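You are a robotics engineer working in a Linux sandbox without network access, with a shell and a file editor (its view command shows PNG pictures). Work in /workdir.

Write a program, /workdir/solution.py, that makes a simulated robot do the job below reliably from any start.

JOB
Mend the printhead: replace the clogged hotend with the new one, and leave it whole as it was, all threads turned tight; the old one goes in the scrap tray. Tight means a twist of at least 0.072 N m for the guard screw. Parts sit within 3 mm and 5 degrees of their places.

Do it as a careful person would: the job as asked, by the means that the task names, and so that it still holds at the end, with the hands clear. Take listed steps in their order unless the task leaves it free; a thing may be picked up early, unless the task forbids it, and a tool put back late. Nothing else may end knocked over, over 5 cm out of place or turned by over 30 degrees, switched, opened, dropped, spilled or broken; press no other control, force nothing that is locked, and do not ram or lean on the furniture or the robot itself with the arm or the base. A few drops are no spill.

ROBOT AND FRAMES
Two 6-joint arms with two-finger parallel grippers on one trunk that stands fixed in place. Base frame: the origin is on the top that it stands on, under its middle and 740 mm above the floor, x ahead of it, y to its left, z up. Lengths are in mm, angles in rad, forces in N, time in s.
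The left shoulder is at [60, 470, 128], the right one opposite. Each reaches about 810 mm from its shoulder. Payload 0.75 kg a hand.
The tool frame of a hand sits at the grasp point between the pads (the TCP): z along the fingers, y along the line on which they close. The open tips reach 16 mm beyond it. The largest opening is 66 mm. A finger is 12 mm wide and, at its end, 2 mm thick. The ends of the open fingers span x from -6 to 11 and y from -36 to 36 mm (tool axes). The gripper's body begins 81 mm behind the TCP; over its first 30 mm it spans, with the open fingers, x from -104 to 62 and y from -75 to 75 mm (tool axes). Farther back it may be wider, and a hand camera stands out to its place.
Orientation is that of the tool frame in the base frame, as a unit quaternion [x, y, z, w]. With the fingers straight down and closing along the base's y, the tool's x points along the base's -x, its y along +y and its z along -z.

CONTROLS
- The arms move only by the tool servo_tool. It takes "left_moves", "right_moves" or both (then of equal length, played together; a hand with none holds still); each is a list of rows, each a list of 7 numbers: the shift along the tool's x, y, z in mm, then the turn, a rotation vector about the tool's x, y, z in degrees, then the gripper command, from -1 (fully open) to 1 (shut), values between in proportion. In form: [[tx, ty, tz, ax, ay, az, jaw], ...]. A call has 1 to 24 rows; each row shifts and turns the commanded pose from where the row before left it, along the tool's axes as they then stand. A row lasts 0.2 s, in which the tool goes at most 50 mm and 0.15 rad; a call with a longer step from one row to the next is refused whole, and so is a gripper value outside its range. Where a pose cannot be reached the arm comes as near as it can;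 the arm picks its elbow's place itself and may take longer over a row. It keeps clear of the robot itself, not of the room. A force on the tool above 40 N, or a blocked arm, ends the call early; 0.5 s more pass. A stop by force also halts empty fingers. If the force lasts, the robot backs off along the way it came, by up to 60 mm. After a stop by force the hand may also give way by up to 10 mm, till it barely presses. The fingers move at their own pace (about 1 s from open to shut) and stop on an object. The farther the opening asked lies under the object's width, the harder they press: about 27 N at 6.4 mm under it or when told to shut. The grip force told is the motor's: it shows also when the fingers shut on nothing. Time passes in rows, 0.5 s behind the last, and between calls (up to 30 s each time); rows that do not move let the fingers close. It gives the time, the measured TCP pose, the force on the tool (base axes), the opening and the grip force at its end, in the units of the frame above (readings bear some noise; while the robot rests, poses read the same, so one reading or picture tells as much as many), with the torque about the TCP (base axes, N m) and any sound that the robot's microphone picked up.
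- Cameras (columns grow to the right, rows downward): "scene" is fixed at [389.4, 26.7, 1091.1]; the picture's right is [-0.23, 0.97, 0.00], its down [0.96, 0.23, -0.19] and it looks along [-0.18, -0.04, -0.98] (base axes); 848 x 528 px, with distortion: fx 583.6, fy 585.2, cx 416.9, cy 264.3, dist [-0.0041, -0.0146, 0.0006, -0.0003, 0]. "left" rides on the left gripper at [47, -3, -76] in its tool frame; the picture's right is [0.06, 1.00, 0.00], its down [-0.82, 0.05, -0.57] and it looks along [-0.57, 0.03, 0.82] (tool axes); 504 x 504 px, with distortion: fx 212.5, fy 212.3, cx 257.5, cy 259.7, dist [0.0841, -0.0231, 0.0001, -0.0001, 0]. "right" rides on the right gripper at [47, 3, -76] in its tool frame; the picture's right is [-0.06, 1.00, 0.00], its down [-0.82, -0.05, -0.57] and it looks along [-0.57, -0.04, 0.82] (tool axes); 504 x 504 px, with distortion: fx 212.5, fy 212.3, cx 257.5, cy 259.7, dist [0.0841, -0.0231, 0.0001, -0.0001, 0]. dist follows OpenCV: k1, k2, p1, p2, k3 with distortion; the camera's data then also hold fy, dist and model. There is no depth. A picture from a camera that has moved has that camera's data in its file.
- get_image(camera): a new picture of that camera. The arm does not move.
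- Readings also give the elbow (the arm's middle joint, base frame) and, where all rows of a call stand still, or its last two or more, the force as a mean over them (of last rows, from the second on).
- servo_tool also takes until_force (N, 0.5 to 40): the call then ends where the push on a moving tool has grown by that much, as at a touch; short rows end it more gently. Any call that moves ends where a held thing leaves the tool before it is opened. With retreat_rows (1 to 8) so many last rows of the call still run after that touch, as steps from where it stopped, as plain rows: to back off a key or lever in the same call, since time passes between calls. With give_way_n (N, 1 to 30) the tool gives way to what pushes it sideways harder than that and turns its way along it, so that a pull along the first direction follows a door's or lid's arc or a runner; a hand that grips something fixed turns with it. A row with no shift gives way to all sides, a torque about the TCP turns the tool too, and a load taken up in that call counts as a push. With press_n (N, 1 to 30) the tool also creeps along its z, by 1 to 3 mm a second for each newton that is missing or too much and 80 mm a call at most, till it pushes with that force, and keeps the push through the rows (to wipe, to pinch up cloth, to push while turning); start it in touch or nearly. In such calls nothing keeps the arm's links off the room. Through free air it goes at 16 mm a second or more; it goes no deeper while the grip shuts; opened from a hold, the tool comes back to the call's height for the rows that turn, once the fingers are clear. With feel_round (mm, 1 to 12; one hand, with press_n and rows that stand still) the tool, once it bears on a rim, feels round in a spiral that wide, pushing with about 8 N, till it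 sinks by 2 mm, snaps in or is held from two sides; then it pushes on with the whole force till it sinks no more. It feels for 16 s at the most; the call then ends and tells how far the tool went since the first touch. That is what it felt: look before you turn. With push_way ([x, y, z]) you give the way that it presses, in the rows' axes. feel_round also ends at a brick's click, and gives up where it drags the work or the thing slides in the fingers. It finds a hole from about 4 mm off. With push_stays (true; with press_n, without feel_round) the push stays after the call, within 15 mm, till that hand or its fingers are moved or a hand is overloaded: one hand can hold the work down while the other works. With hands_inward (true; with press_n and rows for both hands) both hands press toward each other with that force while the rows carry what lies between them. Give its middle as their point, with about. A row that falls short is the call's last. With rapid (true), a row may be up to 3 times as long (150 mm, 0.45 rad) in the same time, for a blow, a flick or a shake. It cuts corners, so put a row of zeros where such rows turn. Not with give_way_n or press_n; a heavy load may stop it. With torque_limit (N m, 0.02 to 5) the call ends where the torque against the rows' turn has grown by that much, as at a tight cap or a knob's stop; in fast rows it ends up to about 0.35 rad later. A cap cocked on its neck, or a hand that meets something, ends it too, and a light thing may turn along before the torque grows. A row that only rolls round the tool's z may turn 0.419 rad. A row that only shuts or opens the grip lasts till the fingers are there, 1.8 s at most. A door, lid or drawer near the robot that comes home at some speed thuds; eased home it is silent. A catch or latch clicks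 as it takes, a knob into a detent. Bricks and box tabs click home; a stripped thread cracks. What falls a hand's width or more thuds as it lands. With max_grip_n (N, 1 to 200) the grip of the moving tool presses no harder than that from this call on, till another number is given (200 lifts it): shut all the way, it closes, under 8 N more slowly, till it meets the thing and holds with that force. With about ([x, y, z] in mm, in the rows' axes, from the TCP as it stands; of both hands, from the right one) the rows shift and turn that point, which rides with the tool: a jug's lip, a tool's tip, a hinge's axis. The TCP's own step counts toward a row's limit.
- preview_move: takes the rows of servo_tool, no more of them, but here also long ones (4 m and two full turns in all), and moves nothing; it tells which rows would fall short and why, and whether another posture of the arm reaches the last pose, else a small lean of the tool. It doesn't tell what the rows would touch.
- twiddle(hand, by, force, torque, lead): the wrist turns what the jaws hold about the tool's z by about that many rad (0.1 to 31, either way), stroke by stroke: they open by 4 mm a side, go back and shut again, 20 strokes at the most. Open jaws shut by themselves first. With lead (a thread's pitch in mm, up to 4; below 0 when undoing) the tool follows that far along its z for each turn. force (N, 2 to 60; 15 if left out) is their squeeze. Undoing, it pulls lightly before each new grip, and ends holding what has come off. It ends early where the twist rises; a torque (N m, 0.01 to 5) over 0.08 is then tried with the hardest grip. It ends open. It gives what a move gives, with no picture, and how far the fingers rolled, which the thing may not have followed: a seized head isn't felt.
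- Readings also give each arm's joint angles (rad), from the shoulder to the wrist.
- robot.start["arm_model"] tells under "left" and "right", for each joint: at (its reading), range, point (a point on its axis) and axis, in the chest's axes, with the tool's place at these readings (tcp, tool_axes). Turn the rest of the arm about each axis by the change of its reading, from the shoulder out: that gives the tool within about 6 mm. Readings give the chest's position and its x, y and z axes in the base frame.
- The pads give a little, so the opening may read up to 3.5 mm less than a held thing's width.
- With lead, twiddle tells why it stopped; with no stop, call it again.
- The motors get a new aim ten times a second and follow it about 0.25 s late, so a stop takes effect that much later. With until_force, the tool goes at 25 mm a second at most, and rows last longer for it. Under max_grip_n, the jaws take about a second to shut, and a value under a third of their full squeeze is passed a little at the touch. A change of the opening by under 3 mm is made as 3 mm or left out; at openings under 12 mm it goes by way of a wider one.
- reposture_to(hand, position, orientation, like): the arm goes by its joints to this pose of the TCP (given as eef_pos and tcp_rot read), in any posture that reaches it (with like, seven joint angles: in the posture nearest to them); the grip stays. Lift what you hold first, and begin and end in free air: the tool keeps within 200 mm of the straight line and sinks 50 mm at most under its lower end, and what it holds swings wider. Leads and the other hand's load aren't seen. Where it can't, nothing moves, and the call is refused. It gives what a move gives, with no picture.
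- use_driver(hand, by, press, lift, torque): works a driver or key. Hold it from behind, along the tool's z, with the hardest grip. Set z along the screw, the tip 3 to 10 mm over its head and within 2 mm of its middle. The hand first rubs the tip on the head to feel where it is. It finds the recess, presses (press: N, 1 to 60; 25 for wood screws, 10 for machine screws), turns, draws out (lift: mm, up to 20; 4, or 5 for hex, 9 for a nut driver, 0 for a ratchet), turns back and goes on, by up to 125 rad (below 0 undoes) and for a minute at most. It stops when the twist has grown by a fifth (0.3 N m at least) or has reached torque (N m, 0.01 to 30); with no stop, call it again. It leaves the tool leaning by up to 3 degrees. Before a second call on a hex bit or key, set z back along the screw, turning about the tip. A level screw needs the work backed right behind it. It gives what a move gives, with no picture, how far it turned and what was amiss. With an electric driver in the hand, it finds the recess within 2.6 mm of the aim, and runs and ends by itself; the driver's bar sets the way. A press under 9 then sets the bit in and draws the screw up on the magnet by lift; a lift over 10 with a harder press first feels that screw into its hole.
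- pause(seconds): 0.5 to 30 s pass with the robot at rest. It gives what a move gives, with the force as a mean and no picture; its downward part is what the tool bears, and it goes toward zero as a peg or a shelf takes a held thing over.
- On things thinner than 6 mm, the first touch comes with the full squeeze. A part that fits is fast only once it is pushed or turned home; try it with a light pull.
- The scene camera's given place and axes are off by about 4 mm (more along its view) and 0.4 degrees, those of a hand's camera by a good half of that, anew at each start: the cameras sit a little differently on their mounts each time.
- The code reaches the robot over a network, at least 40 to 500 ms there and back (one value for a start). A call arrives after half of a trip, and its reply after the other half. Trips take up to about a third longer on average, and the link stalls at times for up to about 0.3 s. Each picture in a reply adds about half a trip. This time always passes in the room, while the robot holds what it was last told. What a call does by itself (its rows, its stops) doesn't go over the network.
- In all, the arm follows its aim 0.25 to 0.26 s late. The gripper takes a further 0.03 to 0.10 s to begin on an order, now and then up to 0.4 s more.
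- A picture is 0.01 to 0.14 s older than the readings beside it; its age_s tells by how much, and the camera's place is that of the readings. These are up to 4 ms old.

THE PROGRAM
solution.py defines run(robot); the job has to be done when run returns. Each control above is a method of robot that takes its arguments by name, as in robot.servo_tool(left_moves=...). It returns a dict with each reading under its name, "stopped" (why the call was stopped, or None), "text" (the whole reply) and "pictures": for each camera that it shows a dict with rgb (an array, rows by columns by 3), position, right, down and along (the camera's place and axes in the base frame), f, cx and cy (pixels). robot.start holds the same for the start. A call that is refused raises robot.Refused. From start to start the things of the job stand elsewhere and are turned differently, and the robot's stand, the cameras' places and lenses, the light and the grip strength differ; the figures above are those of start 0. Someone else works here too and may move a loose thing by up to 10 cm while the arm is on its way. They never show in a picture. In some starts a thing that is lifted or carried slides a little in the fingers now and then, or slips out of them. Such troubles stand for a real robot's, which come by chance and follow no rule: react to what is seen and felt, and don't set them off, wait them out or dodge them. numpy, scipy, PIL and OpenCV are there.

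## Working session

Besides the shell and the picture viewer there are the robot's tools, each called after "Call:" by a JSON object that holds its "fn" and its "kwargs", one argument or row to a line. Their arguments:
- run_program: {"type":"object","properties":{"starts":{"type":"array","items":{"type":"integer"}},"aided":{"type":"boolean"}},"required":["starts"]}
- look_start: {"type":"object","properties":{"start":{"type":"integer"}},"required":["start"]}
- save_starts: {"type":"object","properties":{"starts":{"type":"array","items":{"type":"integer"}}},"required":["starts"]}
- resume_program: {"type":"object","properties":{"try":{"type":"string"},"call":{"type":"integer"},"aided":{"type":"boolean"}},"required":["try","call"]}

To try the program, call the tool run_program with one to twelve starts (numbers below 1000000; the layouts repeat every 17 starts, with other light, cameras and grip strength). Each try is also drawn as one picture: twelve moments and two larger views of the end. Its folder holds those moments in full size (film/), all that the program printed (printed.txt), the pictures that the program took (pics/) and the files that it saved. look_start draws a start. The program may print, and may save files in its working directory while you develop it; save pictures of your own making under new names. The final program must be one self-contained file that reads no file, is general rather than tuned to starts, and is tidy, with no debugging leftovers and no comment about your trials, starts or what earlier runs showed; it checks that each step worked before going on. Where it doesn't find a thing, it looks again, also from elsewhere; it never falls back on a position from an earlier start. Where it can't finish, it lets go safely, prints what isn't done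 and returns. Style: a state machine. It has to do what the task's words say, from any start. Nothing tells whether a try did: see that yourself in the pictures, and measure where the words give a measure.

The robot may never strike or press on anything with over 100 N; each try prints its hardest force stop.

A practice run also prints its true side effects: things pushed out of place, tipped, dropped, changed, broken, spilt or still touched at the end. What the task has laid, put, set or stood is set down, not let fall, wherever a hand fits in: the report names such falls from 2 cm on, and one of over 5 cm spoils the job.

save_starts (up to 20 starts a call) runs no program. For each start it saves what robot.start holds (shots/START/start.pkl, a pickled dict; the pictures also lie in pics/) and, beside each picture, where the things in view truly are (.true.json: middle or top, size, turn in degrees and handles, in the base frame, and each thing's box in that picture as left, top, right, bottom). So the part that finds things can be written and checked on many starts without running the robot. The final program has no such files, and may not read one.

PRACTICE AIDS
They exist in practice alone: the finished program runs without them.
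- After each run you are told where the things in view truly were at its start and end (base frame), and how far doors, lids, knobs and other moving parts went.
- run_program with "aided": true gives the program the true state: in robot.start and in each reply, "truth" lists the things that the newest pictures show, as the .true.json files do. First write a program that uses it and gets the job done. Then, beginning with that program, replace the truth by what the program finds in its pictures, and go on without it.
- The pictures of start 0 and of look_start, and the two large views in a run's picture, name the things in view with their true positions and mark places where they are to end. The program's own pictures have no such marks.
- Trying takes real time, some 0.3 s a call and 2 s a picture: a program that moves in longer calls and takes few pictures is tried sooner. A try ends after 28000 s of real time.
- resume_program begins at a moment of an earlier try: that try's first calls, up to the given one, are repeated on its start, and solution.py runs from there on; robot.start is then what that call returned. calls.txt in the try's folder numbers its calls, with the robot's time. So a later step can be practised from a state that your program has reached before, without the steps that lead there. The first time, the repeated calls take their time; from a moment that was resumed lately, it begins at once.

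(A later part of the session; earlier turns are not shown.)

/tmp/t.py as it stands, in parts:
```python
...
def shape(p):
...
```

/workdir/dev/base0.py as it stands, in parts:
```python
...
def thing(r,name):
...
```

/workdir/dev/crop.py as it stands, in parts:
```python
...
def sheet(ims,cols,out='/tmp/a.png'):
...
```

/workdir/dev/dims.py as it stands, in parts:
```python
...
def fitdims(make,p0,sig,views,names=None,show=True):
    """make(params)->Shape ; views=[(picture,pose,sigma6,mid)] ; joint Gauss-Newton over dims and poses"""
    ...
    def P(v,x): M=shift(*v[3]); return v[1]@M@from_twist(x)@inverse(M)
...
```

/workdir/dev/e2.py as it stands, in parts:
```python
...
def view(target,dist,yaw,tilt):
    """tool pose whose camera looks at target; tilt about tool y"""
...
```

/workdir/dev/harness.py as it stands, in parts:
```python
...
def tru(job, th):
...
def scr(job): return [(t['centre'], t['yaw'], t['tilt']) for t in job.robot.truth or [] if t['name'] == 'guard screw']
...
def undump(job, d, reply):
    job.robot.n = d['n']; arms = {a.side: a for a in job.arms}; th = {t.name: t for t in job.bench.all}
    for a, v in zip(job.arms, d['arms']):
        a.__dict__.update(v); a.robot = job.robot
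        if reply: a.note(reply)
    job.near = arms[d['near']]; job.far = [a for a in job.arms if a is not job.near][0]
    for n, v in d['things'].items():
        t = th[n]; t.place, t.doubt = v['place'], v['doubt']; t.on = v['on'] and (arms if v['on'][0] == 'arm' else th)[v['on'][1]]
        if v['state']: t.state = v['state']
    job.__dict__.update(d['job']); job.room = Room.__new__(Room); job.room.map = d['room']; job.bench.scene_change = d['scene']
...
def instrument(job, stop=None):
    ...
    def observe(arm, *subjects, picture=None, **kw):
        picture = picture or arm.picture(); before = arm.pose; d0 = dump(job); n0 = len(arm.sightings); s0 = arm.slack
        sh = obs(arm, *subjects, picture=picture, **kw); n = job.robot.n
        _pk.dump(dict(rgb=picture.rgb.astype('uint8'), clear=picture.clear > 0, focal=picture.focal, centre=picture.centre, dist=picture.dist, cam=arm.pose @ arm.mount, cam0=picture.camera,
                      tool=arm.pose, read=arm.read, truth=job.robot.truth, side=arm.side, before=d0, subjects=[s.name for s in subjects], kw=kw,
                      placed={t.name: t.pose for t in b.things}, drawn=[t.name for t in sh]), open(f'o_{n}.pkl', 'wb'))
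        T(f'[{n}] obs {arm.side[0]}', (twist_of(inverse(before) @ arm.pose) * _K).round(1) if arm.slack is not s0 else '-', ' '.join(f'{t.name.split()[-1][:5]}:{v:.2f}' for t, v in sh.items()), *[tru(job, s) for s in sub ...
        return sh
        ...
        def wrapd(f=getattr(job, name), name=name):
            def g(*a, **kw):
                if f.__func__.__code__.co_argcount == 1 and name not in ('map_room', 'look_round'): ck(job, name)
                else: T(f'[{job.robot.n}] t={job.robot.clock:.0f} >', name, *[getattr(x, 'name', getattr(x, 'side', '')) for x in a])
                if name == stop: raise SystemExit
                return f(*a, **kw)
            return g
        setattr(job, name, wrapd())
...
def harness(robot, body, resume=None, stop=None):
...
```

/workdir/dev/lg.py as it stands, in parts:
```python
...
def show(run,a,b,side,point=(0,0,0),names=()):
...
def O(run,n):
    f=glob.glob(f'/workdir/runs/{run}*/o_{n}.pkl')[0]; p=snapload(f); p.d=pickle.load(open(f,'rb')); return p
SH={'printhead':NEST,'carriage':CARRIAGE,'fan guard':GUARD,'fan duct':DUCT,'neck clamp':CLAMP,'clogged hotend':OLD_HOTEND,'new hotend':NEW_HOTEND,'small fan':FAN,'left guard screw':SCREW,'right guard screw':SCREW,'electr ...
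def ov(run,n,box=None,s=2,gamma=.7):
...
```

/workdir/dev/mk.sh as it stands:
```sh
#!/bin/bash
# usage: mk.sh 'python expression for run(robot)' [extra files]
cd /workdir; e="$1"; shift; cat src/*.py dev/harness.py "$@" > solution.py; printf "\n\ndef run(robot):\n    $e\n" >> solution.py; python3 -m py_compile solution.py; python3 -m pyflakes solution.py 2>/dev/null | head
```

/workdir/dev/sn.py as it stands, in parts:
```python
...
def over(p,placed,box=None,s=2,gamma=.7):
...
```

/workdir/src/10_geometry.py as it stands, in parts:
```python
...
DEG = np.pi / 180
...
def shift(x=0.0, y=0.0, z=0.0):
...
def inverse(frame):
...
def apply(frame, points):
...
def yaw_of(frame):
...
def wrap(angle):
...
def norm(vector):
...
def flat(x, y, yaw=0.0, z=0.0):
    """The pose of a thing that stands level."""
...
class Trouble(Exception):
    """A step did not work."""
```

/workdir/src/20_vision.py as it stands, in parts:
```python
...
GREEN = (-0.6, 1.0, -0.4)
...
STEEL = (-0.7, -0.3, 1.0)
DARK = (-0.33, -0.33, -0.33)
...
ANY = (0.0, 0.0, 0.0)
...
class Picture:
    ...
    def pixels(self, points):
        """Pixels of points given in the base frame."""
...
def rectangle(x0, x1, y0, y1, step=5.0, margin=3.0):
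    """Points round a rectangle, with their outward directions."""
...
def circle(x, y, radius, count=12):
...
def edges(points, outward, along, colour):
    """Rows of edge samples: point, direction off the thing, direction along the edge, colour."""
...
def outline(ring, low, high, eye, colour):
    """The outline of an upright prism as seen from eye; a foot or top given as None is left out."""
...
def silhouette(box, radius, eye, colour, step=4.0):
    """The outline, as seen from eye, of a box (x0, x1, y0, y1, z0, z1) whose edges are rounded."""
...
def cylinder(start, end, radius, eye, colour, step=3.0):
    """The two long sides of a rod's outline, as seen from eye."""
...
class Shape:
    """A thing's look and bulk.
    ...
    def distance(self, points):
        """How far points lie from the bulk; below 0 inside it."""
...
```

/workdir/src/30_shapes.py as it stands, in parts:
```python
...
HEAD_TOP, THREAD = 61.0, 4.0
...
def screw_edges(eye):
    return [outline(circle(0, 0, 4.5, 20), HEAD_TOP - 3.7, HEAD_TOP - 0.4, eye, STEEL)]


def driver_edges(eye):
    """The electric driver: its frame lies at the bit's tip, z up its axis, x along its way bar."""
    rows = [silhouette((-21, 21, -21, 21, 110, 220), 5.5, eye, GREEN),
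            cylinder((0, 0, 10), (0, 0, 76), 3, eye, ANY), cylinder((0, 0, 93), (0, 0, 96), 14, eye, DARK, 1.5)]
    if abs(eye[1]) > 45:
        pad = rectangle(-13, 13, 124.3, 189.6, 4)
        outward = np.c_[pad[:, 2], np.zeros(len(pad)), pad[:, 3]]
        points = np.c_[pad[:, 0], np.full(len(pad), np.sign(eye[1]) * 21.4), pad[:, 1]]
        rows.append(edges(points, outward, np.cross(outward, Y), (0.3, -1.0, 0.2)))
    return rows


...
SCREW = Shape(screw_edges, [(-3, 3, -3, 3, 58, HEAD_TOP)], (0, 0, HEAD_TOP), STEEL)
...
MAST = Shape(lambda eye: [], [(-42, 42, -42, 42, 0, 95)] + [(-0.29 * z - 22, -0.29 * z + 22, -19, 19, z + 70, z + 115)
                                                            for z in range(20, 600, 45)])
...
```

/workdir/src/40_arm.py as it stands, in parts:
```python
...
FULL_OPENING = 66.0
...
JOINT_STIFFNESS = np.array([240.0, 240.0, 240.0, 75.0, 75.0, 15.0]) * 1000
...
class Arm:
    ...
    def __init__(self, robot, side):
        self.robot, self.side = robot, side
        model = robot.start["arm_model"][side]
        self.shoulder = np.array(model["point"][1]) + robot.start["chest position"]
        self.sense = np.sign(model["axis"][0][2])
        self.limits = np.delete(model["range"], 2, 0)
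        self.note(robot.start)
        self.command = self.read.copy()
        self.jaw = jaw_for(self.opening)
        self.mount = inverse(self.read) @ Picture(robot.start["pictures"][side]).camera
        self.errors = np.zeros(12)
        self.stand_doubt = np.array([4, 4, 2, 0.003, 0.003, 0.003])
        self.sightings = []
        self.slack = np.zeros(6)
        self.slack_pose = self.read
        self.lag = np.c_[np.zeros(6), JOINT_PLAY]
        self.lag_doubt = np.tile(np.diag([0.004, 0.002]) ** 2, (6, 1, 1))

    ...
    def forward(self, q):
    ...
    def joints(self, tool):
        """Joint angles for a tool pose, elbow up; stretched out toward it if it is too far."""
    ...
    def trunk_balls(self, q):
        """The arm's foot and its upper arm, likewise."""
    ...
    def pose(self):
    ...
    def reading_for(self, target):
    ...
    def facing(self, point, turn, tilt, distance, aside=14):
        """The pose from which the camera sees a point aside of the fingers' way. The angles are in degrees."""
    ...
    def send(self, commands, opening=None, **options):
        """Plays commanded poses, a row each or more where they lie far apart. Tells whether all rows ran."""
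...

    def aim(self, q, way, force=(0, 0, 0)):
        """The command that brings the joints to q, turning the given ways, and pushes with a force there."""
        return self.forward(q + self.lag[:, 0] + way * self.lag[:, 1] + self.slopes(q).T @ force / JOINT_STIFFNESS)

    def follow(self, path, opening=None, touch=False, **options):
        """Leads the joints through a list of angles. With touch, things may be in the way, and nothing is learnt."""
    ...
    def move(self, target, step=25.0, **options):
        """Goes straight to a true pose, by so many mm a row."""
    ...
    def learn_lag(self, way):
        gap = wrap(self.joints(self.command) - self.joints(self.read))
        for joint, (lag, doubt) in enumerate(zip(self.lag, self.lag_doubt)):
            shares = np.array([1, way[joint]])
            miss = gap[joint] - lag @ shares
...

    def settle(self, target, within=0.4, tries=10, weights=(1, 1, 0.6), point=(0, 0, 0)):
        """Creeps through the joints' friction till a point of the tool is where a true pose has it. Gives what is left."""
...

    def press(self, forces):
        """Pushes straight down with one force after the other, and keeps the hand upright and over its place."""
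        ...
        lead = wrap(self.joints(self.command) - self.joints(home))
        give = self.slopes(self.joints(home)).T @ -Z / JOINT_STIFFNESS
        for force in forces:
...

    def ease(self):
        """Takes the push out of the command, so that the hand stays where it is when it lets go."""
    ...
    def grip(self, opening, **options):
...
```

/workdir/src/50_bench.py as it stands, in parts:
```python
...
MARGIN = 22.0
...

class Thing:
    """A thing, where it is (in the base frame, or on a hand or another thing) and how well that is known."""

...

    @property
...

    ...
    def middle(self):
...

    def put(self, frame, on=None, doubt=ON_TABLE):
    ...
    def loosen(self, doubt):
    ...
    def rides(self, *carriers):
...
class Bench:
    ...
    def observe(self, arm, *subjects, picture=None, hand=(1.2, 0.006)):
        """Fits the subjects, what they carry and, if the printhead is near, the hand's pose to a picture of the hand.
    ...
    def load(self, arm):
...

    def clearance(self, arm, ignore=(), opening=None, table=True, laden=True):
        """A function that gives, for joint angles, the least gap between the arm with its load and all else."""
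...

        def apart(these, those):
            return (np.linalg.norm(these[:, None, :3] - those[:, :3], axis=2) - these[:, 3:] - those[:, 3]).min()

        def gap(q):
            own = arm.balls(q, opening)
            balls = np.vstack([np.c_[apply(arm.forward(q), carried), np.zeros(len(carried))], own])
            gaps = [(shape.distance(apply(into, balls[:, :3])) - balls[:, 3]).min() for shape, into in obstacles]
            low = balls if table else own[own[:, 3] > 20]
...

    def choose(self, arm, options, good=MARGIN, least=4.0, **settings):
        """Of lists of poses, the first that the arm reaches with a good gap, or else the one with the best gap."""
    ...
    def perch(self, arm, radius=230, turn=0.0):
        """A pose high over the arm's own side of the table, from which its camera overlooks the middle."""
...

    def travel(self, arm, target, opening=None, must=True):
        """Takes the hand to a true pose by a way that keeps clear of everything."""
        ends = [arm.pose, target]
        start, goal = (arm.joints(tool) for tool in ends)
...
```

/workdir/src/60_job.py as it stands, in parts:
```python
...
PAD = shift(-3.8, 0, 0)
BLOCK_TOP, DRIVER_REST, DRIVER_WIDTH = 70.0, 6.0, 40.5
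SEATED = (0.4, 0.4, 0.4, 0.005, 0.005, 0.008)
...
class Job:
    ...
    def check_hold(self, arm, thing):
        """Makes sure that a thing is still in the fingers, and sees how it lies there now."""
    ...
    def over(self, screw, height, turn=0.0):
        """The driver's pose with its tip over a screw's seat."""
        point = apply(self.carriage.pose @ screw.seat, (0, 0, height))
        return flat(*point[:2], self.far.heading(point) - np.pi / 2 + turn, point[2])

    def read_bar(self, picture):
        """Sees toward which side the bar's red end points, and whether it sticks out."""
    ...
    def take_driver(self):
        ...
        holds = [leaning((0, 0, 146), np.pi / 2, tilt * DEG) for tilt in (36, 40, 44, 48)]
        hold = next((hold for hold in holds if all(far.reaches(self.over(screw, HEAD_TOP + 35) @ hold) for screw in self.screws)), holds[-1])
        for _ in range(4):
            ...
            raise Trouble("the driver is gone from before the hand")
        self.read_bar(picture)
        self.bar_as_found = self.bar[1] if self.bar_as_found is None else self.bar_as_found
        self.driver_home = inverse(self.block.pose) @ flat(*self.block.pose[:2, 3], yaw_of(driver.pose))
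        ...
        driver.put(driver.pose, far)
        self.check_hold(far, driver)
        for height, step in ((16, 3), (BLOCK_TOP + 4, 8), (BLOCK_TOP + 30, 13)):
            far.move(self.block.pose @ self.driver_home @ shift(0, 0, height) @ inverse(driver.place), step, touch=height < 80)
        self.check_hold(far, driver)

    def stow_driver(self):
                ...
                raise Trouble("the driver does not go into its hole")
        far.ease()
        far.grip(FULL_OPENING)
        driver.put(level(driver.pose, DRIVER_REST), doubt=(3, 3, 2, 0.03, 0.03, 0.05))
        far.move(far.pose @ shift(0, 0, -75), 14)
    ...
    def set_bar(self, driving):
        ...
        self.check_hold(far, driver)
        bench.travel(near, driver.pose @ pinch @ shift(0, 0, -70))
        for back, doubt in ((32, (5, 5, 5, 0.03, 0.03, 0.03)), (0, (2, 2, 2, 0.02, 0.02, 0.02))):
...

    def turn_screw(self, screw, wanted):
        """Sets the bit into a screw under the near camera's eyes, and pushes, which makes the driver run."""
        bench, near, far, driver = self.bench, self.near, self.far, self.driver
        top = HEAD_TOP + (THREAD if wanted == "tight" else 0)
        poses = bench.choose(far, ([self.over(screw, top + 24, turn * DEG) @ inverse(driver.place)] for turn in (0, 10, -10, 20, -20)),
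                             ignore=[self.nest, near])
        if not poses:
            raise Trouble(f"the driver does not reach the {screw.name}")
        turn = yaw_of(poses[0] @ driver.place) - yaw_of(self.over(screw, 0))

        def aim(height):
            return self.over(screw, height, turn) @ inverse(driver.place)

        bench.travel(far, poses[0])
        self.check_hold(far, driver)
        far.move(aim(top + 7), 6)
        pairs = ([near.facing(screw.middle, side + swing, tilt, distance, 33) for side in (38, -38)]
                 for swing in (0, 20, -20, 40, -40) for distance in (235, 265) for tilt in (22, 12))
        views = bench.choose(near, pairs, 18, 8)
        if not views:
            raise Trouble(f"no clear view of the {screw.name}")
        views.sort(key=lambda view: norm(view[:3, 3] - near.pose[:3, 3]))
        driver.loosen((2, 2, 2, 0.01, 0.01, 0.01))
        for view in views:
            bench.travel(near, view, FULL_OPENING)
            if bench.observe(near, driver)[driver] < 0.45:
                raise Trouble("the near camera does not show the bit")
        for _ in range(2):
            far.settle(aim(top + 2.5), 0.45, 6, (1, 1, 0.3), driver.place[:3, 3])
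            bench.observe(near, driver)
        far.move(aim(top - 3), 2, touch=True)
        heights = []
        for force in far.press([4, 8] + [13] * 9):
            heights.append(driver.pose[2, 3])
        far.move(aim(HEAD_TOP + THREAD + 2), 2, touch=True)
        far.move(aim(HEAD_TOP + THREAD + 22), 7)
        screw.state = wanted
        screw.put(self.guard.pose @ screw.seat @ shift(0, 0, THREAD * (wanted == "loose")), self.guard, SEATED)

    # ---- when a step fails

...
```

View /tmp/a.png

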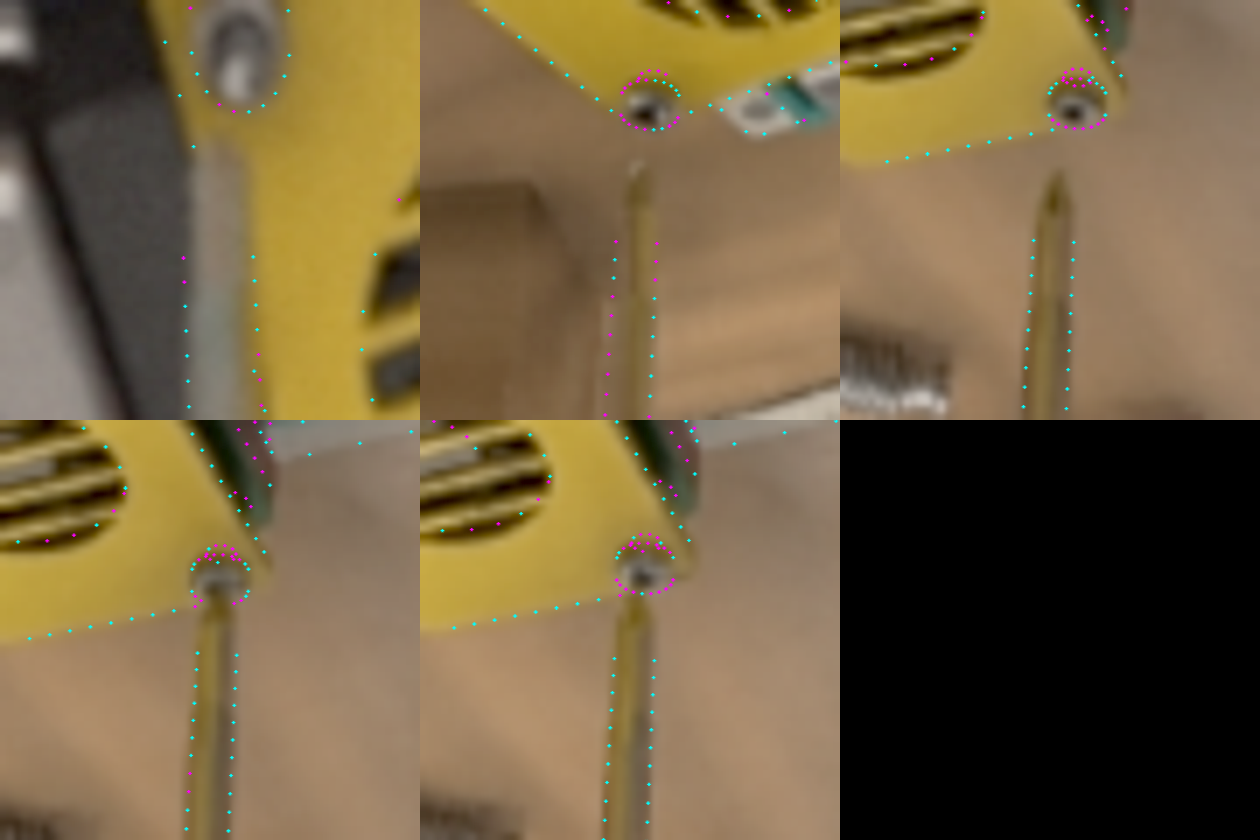

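```bash
cd /workdir && cat > /tmp/f.py <<'EOF'
exec(open('/workdir/dev/lg.py').read()); exec(open('/workdir/dev/dims.py').read())
def make(p):
    w,r,z0,z1,pw,p0,p1,py,sr,nr=p
    def e(eye):
        rows=[silhouette((-w,w,-w,w,z0,z1),r,eye,GREEN,4.3),cylinder((0,0,8),(0,0,76),sr,eye,ANY),cylinder((0,0,93),(0,0,96),nr,eye,DARK,1.5)]
        if abs(eye[1])>45:
            pad=rectangle(-13,13,124.3,189.6,4); pad[:,0]*=pw/13; pad[:,1]=p0+(pad[:,1]-124.3)/(189.6-124.3)*(p1-p0)
            outward=np.c_[pad[:,2],np.zeros(len(pad)),pad[:,3]]; points=np.c_[pad[:,0],np.full(len(pad),np.sign(eye[1])*py),pad[:,1]]
            rows.append(edges(points,outward,np.cross(outward,Y),(0.3,-1.0,0.2)))
        return rows
    return Shape(e)
views=[]
for n in (35,37,43,47,49,52,55,62,69):
    p=O('044',n); P=p.d['placed']; D=P['electric driver']; H=P['carriage']
    t=[t['pivot'] for t in p.truth if 'shaft' in t['name']][0]
    if n>=49:
        D=D.copy(); D[:3,3]=apply(H@inverse(flat(188,70)),t); sg=[.5,.5,.35,.02,.02,.05]
    else: sg=[4,4,4,.03,.03,.05]
    views.append((p,D,sg,(0,0,0)))
p,Ps=fitdims(make,[21,5.5,110,220,13,124.3,189.6,21.4,2.6,14],[.3,1,3,3,1,3,3,.3,1,1],views,'w r z0 z1 pw p0 p1 py sr nr')
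sheet(show(make(p),views,Ps,size=440),3)
EOF
python3 /tmp/f.py
```

```text
w=20.57(0.09) r=4.84(0.22) z0=111.63(0.20) z1=219.34(0.35) pw=12.84(0.06) p0=125.92(0.19) p1=189.48(0.24) py=21.80(0.11) sr=3.16(0.03) nr=14.39(0.07) inl 844 989
    [ 0.12 -3.02  0.81 -0.35 -0.03 -0.09]
    [-0.11 -2.14  0.39 -0.15 -0.01  0.  ]
    [-0.2  -1.18 -0.22  0.07  0.01  0.55]
    [-0.22 -1.49 -0.28 -0.08  0.02  0.36]
    [ 0.08 -0.05  0.35 -0.17  0.02  0.72]
    [ 0.14 -0.04 -0.02  0.89  1.24  2.45]
    [ 0.54  0.04  0.24  1.37 -0.86 -3.36]
    [ 0.17 -0.11  0.07  0.61 -0.5  -2.9 ]
    [ 0.21 -0.27 -0.45  0.57 -0.5  -3.33]
```

View /tmp/a.png

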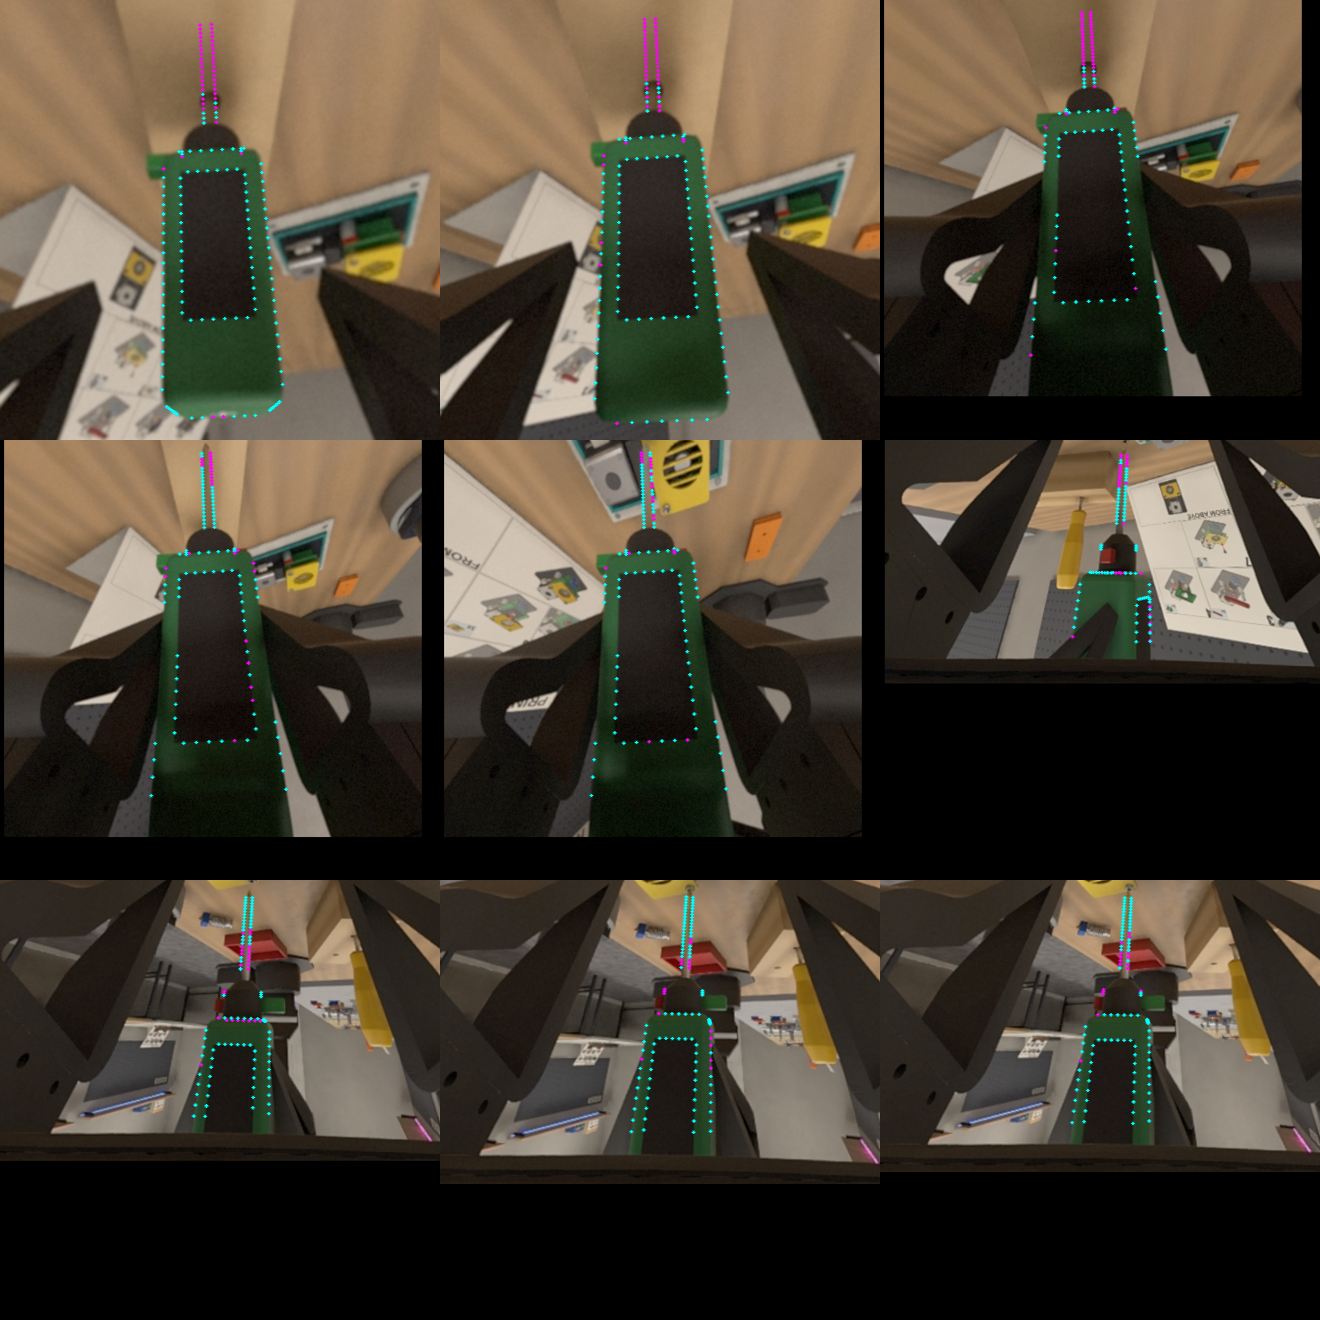

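```bash
cd /workdir && sed -i 's/w,r,z0,z1,pw,p0,p1,py,sr,nr=p/w,wy,r,z0,z1,pw,p0,p1,py,sr,nr=p/; s/(-w,w,-w,w,z0,z1)/(-w,w,-wy,wy,z0,z1)/; s/\[21,5.5,110,220,13,124.3,189.6,21.4,2.6,14\],\[.3,1,3,3,1,3,3,.3,1,1\]/[21,21,5.5,111,220,13,125,189.6,21.4,3,14],[1,1,1,3,3,1,3,3,1,1,1]/; s/.w r z0/'"'"'w wy r z0/' /tmp/f.py && python3 /tmp/f.py && cat > /tmp/g.py <<'EOF'
exec(open('/workdir/dev/lg.py').read())
ims=[]
for run,n in (('043',14),('043',17),('043',19),('044',49),('044',52),('044',55),('043',24),('043',26)):
    p=O(run,n); P=p.d['placed']
    for k in ('left guard screw','right guard screw'):
        c=p.pixels(apply(P[k],(0,0,60))[None])[0].astype(int)
        ims.append(over(p,[(SCREW,P[k])],(c[0]-11,c[1]-11,c[0]+11,c[1]+11),14))
sheet(ims,4)
EOF
python3 /tmp/g.py
```

```text
w=20.57(0.10) wy=20.18(0.17) r=4.70(0.22) z0=111.68(0.21) z1=219.41(0.39) pw=12.84(0.06) p0=125.97(0.20) p1=189.57(0.26) py=21.52(0.18) sr=3.15(0.03) nr=14.37(0.07) inl 850 996
    [ 0.01 -3.22  0.68 -0.35 -0.   -0.03]
    [-0.1  -2.4   0.3  -0.15 -0.01  0.02]
    [-0.1  -1.52 -0.3   0.04 -0.    0.37]
    [-0.22 -1.65 -0.36 -0.05  0.02  0.39]
    [ 0.09 -0.12  0.28 -0.1   0.03  0.62]
    [ 0.09 -0.05 -0.06  0.53  0.54  2.31]
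    [ 0.51 -0.04  0.3   1.26 -0.84 -3.28]
    [ 0.19 -0.08  0.05  0.49 -0.5  -2.89]
    [ 0.21 -0.26 -0.48  0.49 -0.5  -3.31]
```

View /tmp/a.png

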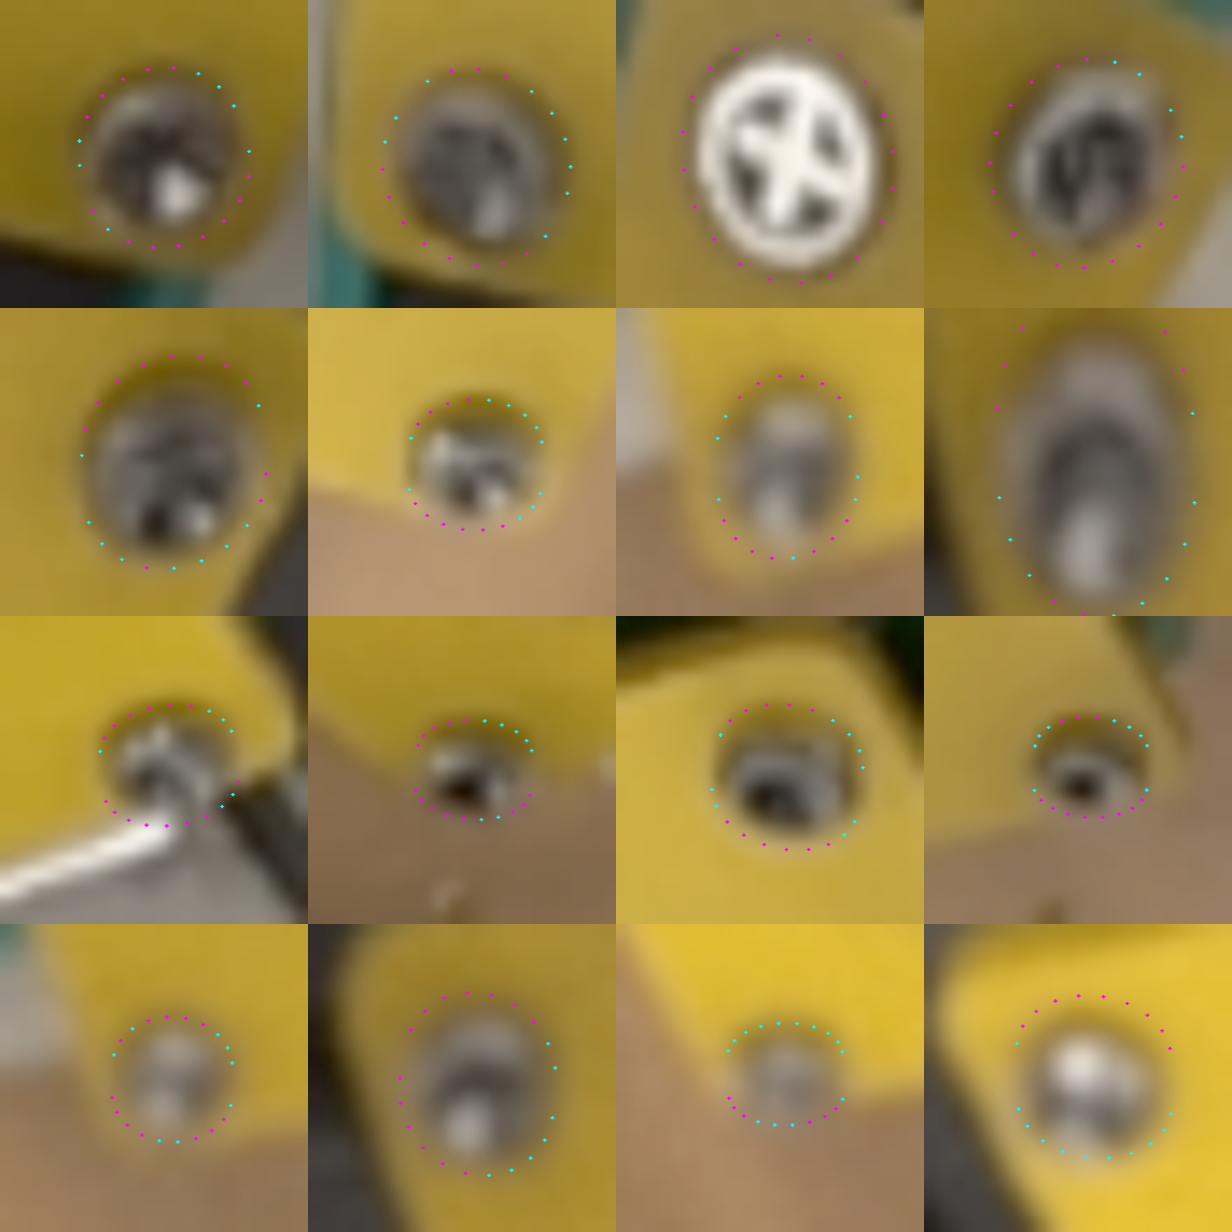

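```bash
cd /workdir && cat > /tmp/g.py <<'EOF'
exec(open('/workdir/dev/lg.py').read()); exec(open('/workdir/dev/dims.py').read())
views=[]
for run,n in (('043',12),('043',14),('043',17),('043',19),('044',49),('044',52),('044',55),('043',24),('043',26),('043',28)):
    p=O(run,n); P=p.d['placed']
    for k in ('left guard screw','right guard screw'): views.append((p,P[k],[.15,.15,.1,.001,.001,.001],(0,0,60)))
make=lambda p: Shape(lambda eye:[outline(circle(0,0,p[0],20),p[1],p[2],eye,STEEL)])
p,Ps=fitdims(make,[4.1,58.5,60.4],[1,2,2],views,'r lo hi')
ims=[]
for v,T in list(zip(views,Ps))[2:18]:
    c=v[0].pixels(apply(T,(0,0,60))[None])[0].astype(int); ims.append(over(v[0],[(make(p),T)],(c[0]-11,c[1]-11,c[0]+11,c[1]+11),8))
sheet(ims,8)
EOF
python3 /tmp/g.py | head -1
```

```text
r=3.77(0.04) lo=58.79(0.14) hi=60.13(0.12) inl 287 396
```

View /tmp/a.png

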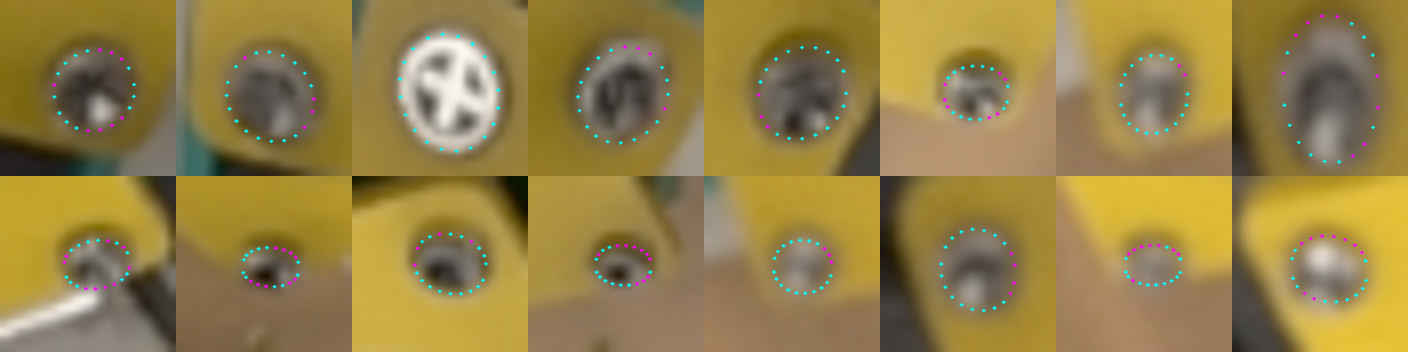

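```bash
cd /workdir && python3 - <<'EOF'
import re
def sub(f,a,b,n=1):
    s=open(f).read(); assert s.count(a)>=1,(f,a); open(f,'w').write(s.replace(a,b) if n==0 else s.replace(a,b,n))
f='src/30_shapes.py'
sub(f,"circle(0, 0, 4.5, 20), HEAD_TOP - 3.7, HEAD_TOP - 0.4,","circle(0, 0, 3.8, 20), HEAD_TOP - 2.2, HEAD_TOP - 0.9,")
sub(f,"silhouette((-21, 21, -21, 21, 110, 220), 5.5, eye, GREEN)","silhouette((-20.6, 20.6, -20.3, 20.3, 111.7, 219.4), 4.7, eye, GREEN)")
sub(f,"cylinder((0, 0, 10), (0, 0, 76), 3, eye, ANY), cylinder((0, 0, 93), (0, 0, 96), 14, eye, DARK, 1.5)","cylinder((0, 0, 8), (0, 0, 76), 3.1, eye, ANY), cylinder((0, 0, 93), (0, 0, 96), 14.4, eye, DARK, 1.5)")
sub(f,"rectangle(-13, 13, 124.3, 189.6, 4)","rectangle(-12.85, 12.85, 126, 189.5, 4)")
sub(f,"* 21.4)","* 21.5)")
f='src/40_arm.py'
s=open(f).read()
a=s.index("    def settle("); b=s.index("    def press(")
s=s[:a]+'''    def settle(self, target, within=0.4, tries=10, weights=(1, 1, 0.6), point=(0, 0, 0), by=(0, 1, 2)):
        """Creeps through the joints' friction till a point of the tool is where a true pose has it. Gives what is left.

        The three joints named in by do the fine work, and the others move only where they are well off.
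        """
        wanted, by = self.reading_for(target), list(by)
        goal, urge = self.joints(wanted), np.zeros(6)
        for attempt in range(tries + 1):
            now = self.joints(self.read)
            miss = norm((apply(wanted, point) - apply(self.read, point)) * weights)
            off = np.abs(goal - now) > (0.0045, 0.009, 0.009, 0.009, 0.009, 0.009)
            off[by] = False
            if (miss < within and not off.any()) or attempt == tries:
                return miss
            aim = np.where(off, goal, now)
            slopes = self.slopes(aim, point)[:, by]
            change = np.linalg.solve(slopes, apply(wanted, point) - apply(self.forward(aim), point))
            aim[by] += change * (np.linalg.norm(slopes * np.c_[list(weights)], axis=0) * np.abs(change) > 0.6 * within)
            way = np.sign(aim - now)
            urge = np.where(urge * way > 0, urge, 0)
            self.send([self.aim(aim + urge, way)])
            moved = (self.joints(self.read) - now) * way
            urge = np.where(moved < 0.3 * np.abs(aim - now), urge + way * 0.0012, 0)
            self.learn_lag(way * (moved > 0.0025))

    def hover(self, target, height, point):
        """The pose from which a dip by height brings a point of the tool to where target has it."""
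        q = self.joints(target)
        q[1] += height / self.slopes(q, point)[2, 1]
        return self.forward(q)

    def dip(self, depth, point):
        """Lowers a point of the tool by the shoulder alone, so that no other joint can lead it astray."""
        q = self.joints(self.read)
        turn = np.eye(6)[1] * -depth / self.slopes(q, point)[2, 1]
        self.follow(np.linspace(q, q + turn, int(abs(depth) / 2) + 2)[1:], touch=True)

'''+s[b:]
s=s.replace("""        return self.forward(q + self.lag[:, 0] + way * self.lag[:, 1] + self.slopes(q).T @ force / JOINT_STIFFNESS)""",
"""        return self.forward(q + self.lag[:, 0] + way * self.lag[:, 1] + self.bend(q))""")
s=s.replace('''    def aim(self, q, way, force=(0, 0, 0)):
        """The command that brings the joints to q, turning the given ways, and pushes with a force there."""''','''    def bend(self, q, weight=None):
        """How far the joints yield to a weight in the hand."""
        return self.slopes(q)[2] * (self.weight if weight is None else weight) / JOINT_STIFFNESS

    def aim(self, q, way):
        """The command that brings the joints to q, turning the given ways."""''')
s=s.replace("gap = wrap(self.joints(self.command) - self.joints(self.read))\n","gap = wrap(self.joints(self.command) - self.joints(self.read)) - self.bend(self.joints(self.read))\n")
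s=s.replace("give = self.slopes(self.joints(home)).T @ -Z / JOINT_STIFFNESS","give = self.bend(self.joints(home), -1)")
s=s.replace("        self.lag = np.c_","        self.weight = 0.0\n        self.lag = np.c_")
open(f,'w').write(s)

f='src/50_bench.py'
sub(f,'''    def travel(self, arm, target, opening=None, must=True):
        """Takes the hand to a true pose by a way that keeps clear of everything."""
        ends''','''    def travel(self, arm, target, opening=None, must=True, meet=False):
        """Takes the hand to a true pose by a way that keeps clear of everything.

        Unless the two are to meet, the other hand first goes to its perch if it is in the way.
        """
        other = self.other(arm)
        if not meet:
            theirs = other.balls(other.joints(other.pose))
            way = np.linspace(arm.joints(arm.pose), arm.joints(target), 6)[1:]
            if min(apart(self.bulk(arm, q), theirs) for q in way) < MARGIN / 2 and other.pose[2, 3] < 320:
                self.travel(other, self.perch(other), meet=True)
        ends''')
s=open(f).read()
a=s.index("    def clearance("); b=s.index("    def choose(")
s=s[:a]+'''    def other(self, arm):
        return next(other for other in self.arms if other is not arm)

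    def carried(self, arm):
        """Points all over what a hand holds, in the tool's frame."""
        into = inverse(arm.pose)
        return np.vstack([np.zeros((0, 3))] + [apply(into @ thing.pose, thing.shape.points) for thing in self.load(arm)])

    def bulk(self, arm, q, opening=None, carried=None):
        """What a hand holds, the hand and its forearm at joint angles q, as balls."""
        carried = self.carried(arm) if carried is None else carried
        return np.vstack([np.c_[apply(arm.forward(q), carried), np.full(len(carried), 1.0)], arm.balls(q, opening)])

    def clearance(self, arm, ignore=(), opening=None, table=True, laden=True):
        """A function that gives, for joint angles, the least gap between the arm with its load and all else."""
        carried = self.carried(arm) if laden else np.zeros((0, 3))
        obstacles = [(MAST, np.eye(4))] + [(thing.shape, inverse(thing.pose)) for thing in self.things
                                           if not thing.rides(arm, *ignore)]
        other = self.other(arm)
        other_q = other.joints(other.pose)
        others = np.vstack([other.trunk_balls(other_q)] + [other.balls(other_q)] * (other not in ignore))

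        def gap(q):
            balls = self.bulk(arm, q, opening, carried)
            gaps = [(shape.distance(apply(into, balls[:, :3])) - balls[:, 3]).min() for shape, into in obstacles]
            low = balls if table else balls[balls[:, 3] > 20]
            return min(*gaps, apart(balls, others), apart(balls[:-7], arm.trunk_balls(q)), (low[:, 2] - low[:, 3]).min())

        return gap

'''+s[b:]
s=s.replace('''class Thing:
''','''def apart(these, those):
    """The least gap between two sets of balls."""
    return (np.linalg.norm(these[:, None, :3] - those[:, :3], axis=2) - these[:, 3:] - those[:, 3]).min()


class Thing:
''',1)
open(f,'w').write(s)

f='src/60_job.py'
s=open(f).read()
s=s.replace("BLOCK_TOP, DRIVER_REST, DRIVER_WIDTH = 70.0, 6.0, 40.5","BLOCK_TOP, DRIVER_REST, DRIVER_WIDTH, DRIVER_WEIGHT = 70.0, 6.0, 41.3, 4.5")
s=s.replace('''        point = apply(self.carriage.pose @ screw.seat, (0, 0, height))
''','''        point = screw.middle + Z * height
''').replace("with its tip over a screw's seat","with its tip so high over a screw's head")
s=s.replace("self.over(screw, HEAD_TOP + 35)","self.over(screw, 35)")
s=s.replace('''        self.check_hold(far, driver)
        for height, step in ((16, 3), (BLOCK_TOP + 4, 8), (BLOCK_TOP + 30, 13)):
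            far.move(self.block.pose @ self.driver_home @ shift(0, 0, height) @ inverse(driver.place), step, touch=height < 80)
''','''        far.weight, start = DRIVER_WEIGHT, far.pose
        for height, step in ((10, 3), (35, 8), (62, 8), (BLOCK_TOP + 24, 13)):
            far.move(shift(0, 0, height) @ start, step)
''')
s=s.replace('''        far.ease()
        far.grip(FULL_OPENING)
        driver.put(level''','''        far.weight = 0.0
        far.ease()
        far.grip(FULL_OPENING)
        driver.put(level''')
s=s.replace("bench.travel(near, driver.pose @ pinch @ shift(0, 0, -70))","bench.travel(near, driver.pose @ pinch @ shift(0, 0, -70), meet=True)")
s=s.replace('''        self.read_bar(picture)
        bench.travel(near, bench.perch(near))''','''        self.read_bar(picture)
        bench.travel(near, bench.perch(near), meet=True)''')
a=s.index("    def turn_screw("); b=s.index("    # ---- when a step fails")
s=s[:a]+'''    def turn_screw(self, screw, wanted):
        """Sets the bit into a screw under the eyes of both hands, and pushes, which makes the driver run."""
        bench, near, far, driver = self.bench, self.near, self.far, self.driver
        hovers = ([self.over(screw, 24, turn * DEG) @ inverse(driver.place)] for turn in (0, 10, -10, 20, -20))
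        poses = bench.choose(far, hovers, ignore=[self.nest, near])
        if not poses:
            raise Trouble(f"the driver does not reach the {screw.name}")
        turn = yaw_of(poses[0] @ driver.place) - yaw_of(self.over(screw, 0))

        def aim(height):
            return self.over(screw, height, turn) @ inverse(driver.place)

        def watch(view):
            bench.travel(near, view, FULL_OPENING, meet=True)
            if bench.observe(near, driver)[driver] < 0.45:
                raise Trouble("the near camera does not show the bit")

        bench.travel(far, poses[0])
        self.check_hold(far, driver)
        far.move(aim(12), 6)
        pairs = ([near.facing(screw.middle, side + swing, tilt, distance, 33) for side in (40, -40)]
                 for swing in (0, 20, -20, 40, -40) for distance in (235, 265) for tilt in (22, 12))
        views = bench.choose(near, pairs, 18, 8)
        if not views:
            raise Trouble(f"no clear view of the {screw.name}")
        for _ in range(5):
            views.sort(key=lambda view: norm(view[:3, 3] - near.pose[:3, 3]))
            driver.loosen((2, 2, 2, 0.01, 0.01, 0.01))
            watch(views[0])
            watch(views[1])
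            ran = self.set_bit(screw, aim) and self.run_driver(wanted)
            far.dip(-9, driver.place[:3, 3])
            far.move(aim(14), 4)
            self.check_hold(far, driver)
            height = self.screw_height(screw)
            if ran and (height > THREAD - 1.3 if wanted == "loose" else height < 1.3):
                screw.state = wanted
                far.move(aim(24), 7)
                return
        raise Trouble(f"the {screw.name} does not turn {wanted}")

    def set_bit(self, screw, aim):
        """Lowers the bit lightly onto a screw. Tells whether it came to stand in the recess."""
        far, driver = self.far, self.driver
        for _ in range(2):
            tip = driver.place[:3, 3]
            far.settle(far.hover(aim(-1), 6, tip), 0.5, 7, (1, 1, 0.3), tip, (1, 4, 5))
            self.bench.observe(far, driver)
            self.bench.observe(self.near, driver)
        tip = driver.place[:3, 3]
        far.settle(far.hover(aim(-1), 6, tip), 0.5, 5, (1, 1, 0.3), tip, (1, 4, 5))
        far.dip(driver.pose[2, 3] - screw.middle[2] + 5, tip)
        miss = driver.pose[:3, 3] - screw.middle
        return norm(miss[:2]) < 2 and -3.7 < miss[2] < 1.5

    def run_driver(self, wanted):
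        """Pushes on the driver till the bit has gone the length of the thread and goes no farther."""
        start, gone = self.driver.pose[:3, 3], []
        for _ in self.far.press([4, 8] + [13] * 16):
            way = self.driver.pose[:3, 3] - start
            if norm(way[:2]) > 3.5:
                return False
            gone.append(way[2] if wanted == "loose" else -way[2])
            if len(gone) > 8 and gone[-1] - gone[-4] < 0.4:
                break
        return True

    def screw_height(self, screw):
        """Sees how far a screw stands above its tight place."""
        screw.loosen((0.5, 0.5, 3, 0.003, 0.003, 0.003))
        self.bench.observe(self.near, screw)
        return apply(inverse(self.carriage.pose), screw.middle)[2] - HEAD_TOP

'''+s[b:]
open(f,'w').write(s)
f='dev/harness.py'
sub(f,"*[tru(job, s) for s in subjects])","*[tru(job, s) for s in subjects], *[('H', apply(inverse(job.carriage.pose), s.pose[:3, 3] if s is job.driver else s.middle).round(1)) for s in subjects if norm(s.middle - job.nest.middle) < 250], *([scr(job)] if any(isinstance(s, Screw) for s in subjects) else []))")
sub(f,"        if v['state']: t.state = v['state']","        if v['state']: t.state = v['state']")
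sub(f,"                return f(*a, **kw)\n","                r = f(*a, **kw)\n                if name in ('set_bit', 'run_driver', 'screw_height', 'draw_off'): T('   ->', name, r)\n                return r\n")
EOF
dev/mk.sh "harness(robot, lambda j: j.run('unscrew'), resume=('043',33), stop='guard_off')"
```

```text
(no output)
```

Call:
{"fn": "resume_program", "kwargs": {
  "try": "043_start2",
  "call": 33,
  "aided": true
}}

```text
start 2: the program ran to its end; ended at 185 s after 116 calls; force stops 0; side effects: none; picture: runs/045_start2/film.png
truly, at the start (base frame, mm): new hotend middle [41.0, -123.0, 11.0], turned -133.0 degrees; neck clamp middle [181.0, 70.0, 35.0], turned -90.0 degrees; fan duct middle [162.0, 70.0, 29.0], turned -90.0 degrees; small fan middle [159.0, 70.0, 49.0], turned -90.0 degrees; fan guard middle [162.0, 70.0, 53.0], turned -90.0 degrees; guard screw middle [181.0, 40.0, 54.0], turned -90.0 degrees; clogged hotend middle [156.0, 70.0, 23.0], turned -90.0 degrees; scrap tray top [68.0, -275.0, 4.0], turned -90.0 degrees; electric cross screwdriver middle [247.0, -191.0, 159.0], turned -111.0 degrees; cross screwdriver middle [276.0, -113.0, 101.0], turned -111.0 degrees; way bar (green end pushed in: it drives in; red: o middle [252.0, -193.0, 108.0], slid to -5.0 (shut -5.0, open 5.0); leaflet middle [482.0, 96.0, 133.0], turned -84.0 degrees; tool block middle [261.0, -151.0, 35.0], turned -111.0 degrees; printhead carriage middle [188.0, 70.0, 30.0], turned -90.0 degrees; scrap tray middle [68.0, -275.0, 13.0], turned -90.0 degrees
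truly, at the end (base frame, mm): new hotend middle [41.0, -123.0, 11.0], turned -133.0 degrees; neck clamp middle [181.0, 70.0, 35.0], turned -90.0 degrees; fan duct middle [162.0, 70.0, 29.0], turned -90.0 degrees; small fan middle [159.0, 70.0, 49.0], turned -90.0 degrees; fan guard middle [162.0, 70.0, 54.0], turned -90.0 degrees; guard screw middle [181.0, 99.0, 58.0], turned -16.0 degrees; guard screw middle [181.0, 40.0, 58.0], turned 3.0 degrees; clogged hotend middle [156.0, 70.0, 23.0], turned -90.0 degrees; scrap tray top [68.0, -275.0, 4.0], turned -90.0 degrees; electric cross screwdriver middle [247.0, -194.0, 159.0], turned -110.0 degrees; way bar (green end pushed in: it drives in; red: o middle [251.0, -195.0, 108.0], slid to -5.0 (shut -5.0, open 5.0); cross screwdriver middle [276.0, -113.0, 101.0], turned -111.0 degrees; electric cross screwdriver shaft middle [245.0, -191.0, 55.0], turned to 10284.2 degrees (shut 0.0, open 360.0); printhead carriage middle [188.0, 70.0, 30.0], turned -90.0 degrees; tool block middle [261.0, -151.0, 35.0], turned -111.0 degrees; screw block middle [48.0, 240.0, 7.0], turned -90.0 degrees
truly, parts that move: way bar (green end pushed in: it drives in; red: o slides from -5 (shut) to 5 (open) mm: -5 at the start, -5 to -5 on the way, -5 at the end; electric cross screwdriver shaft turns from 0 (shut) to 360 (open) degrees: -0 at the start, -0 to 10284.2 on the way, 10284.2 at the end
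stopped
t 184.5 calls 149
```

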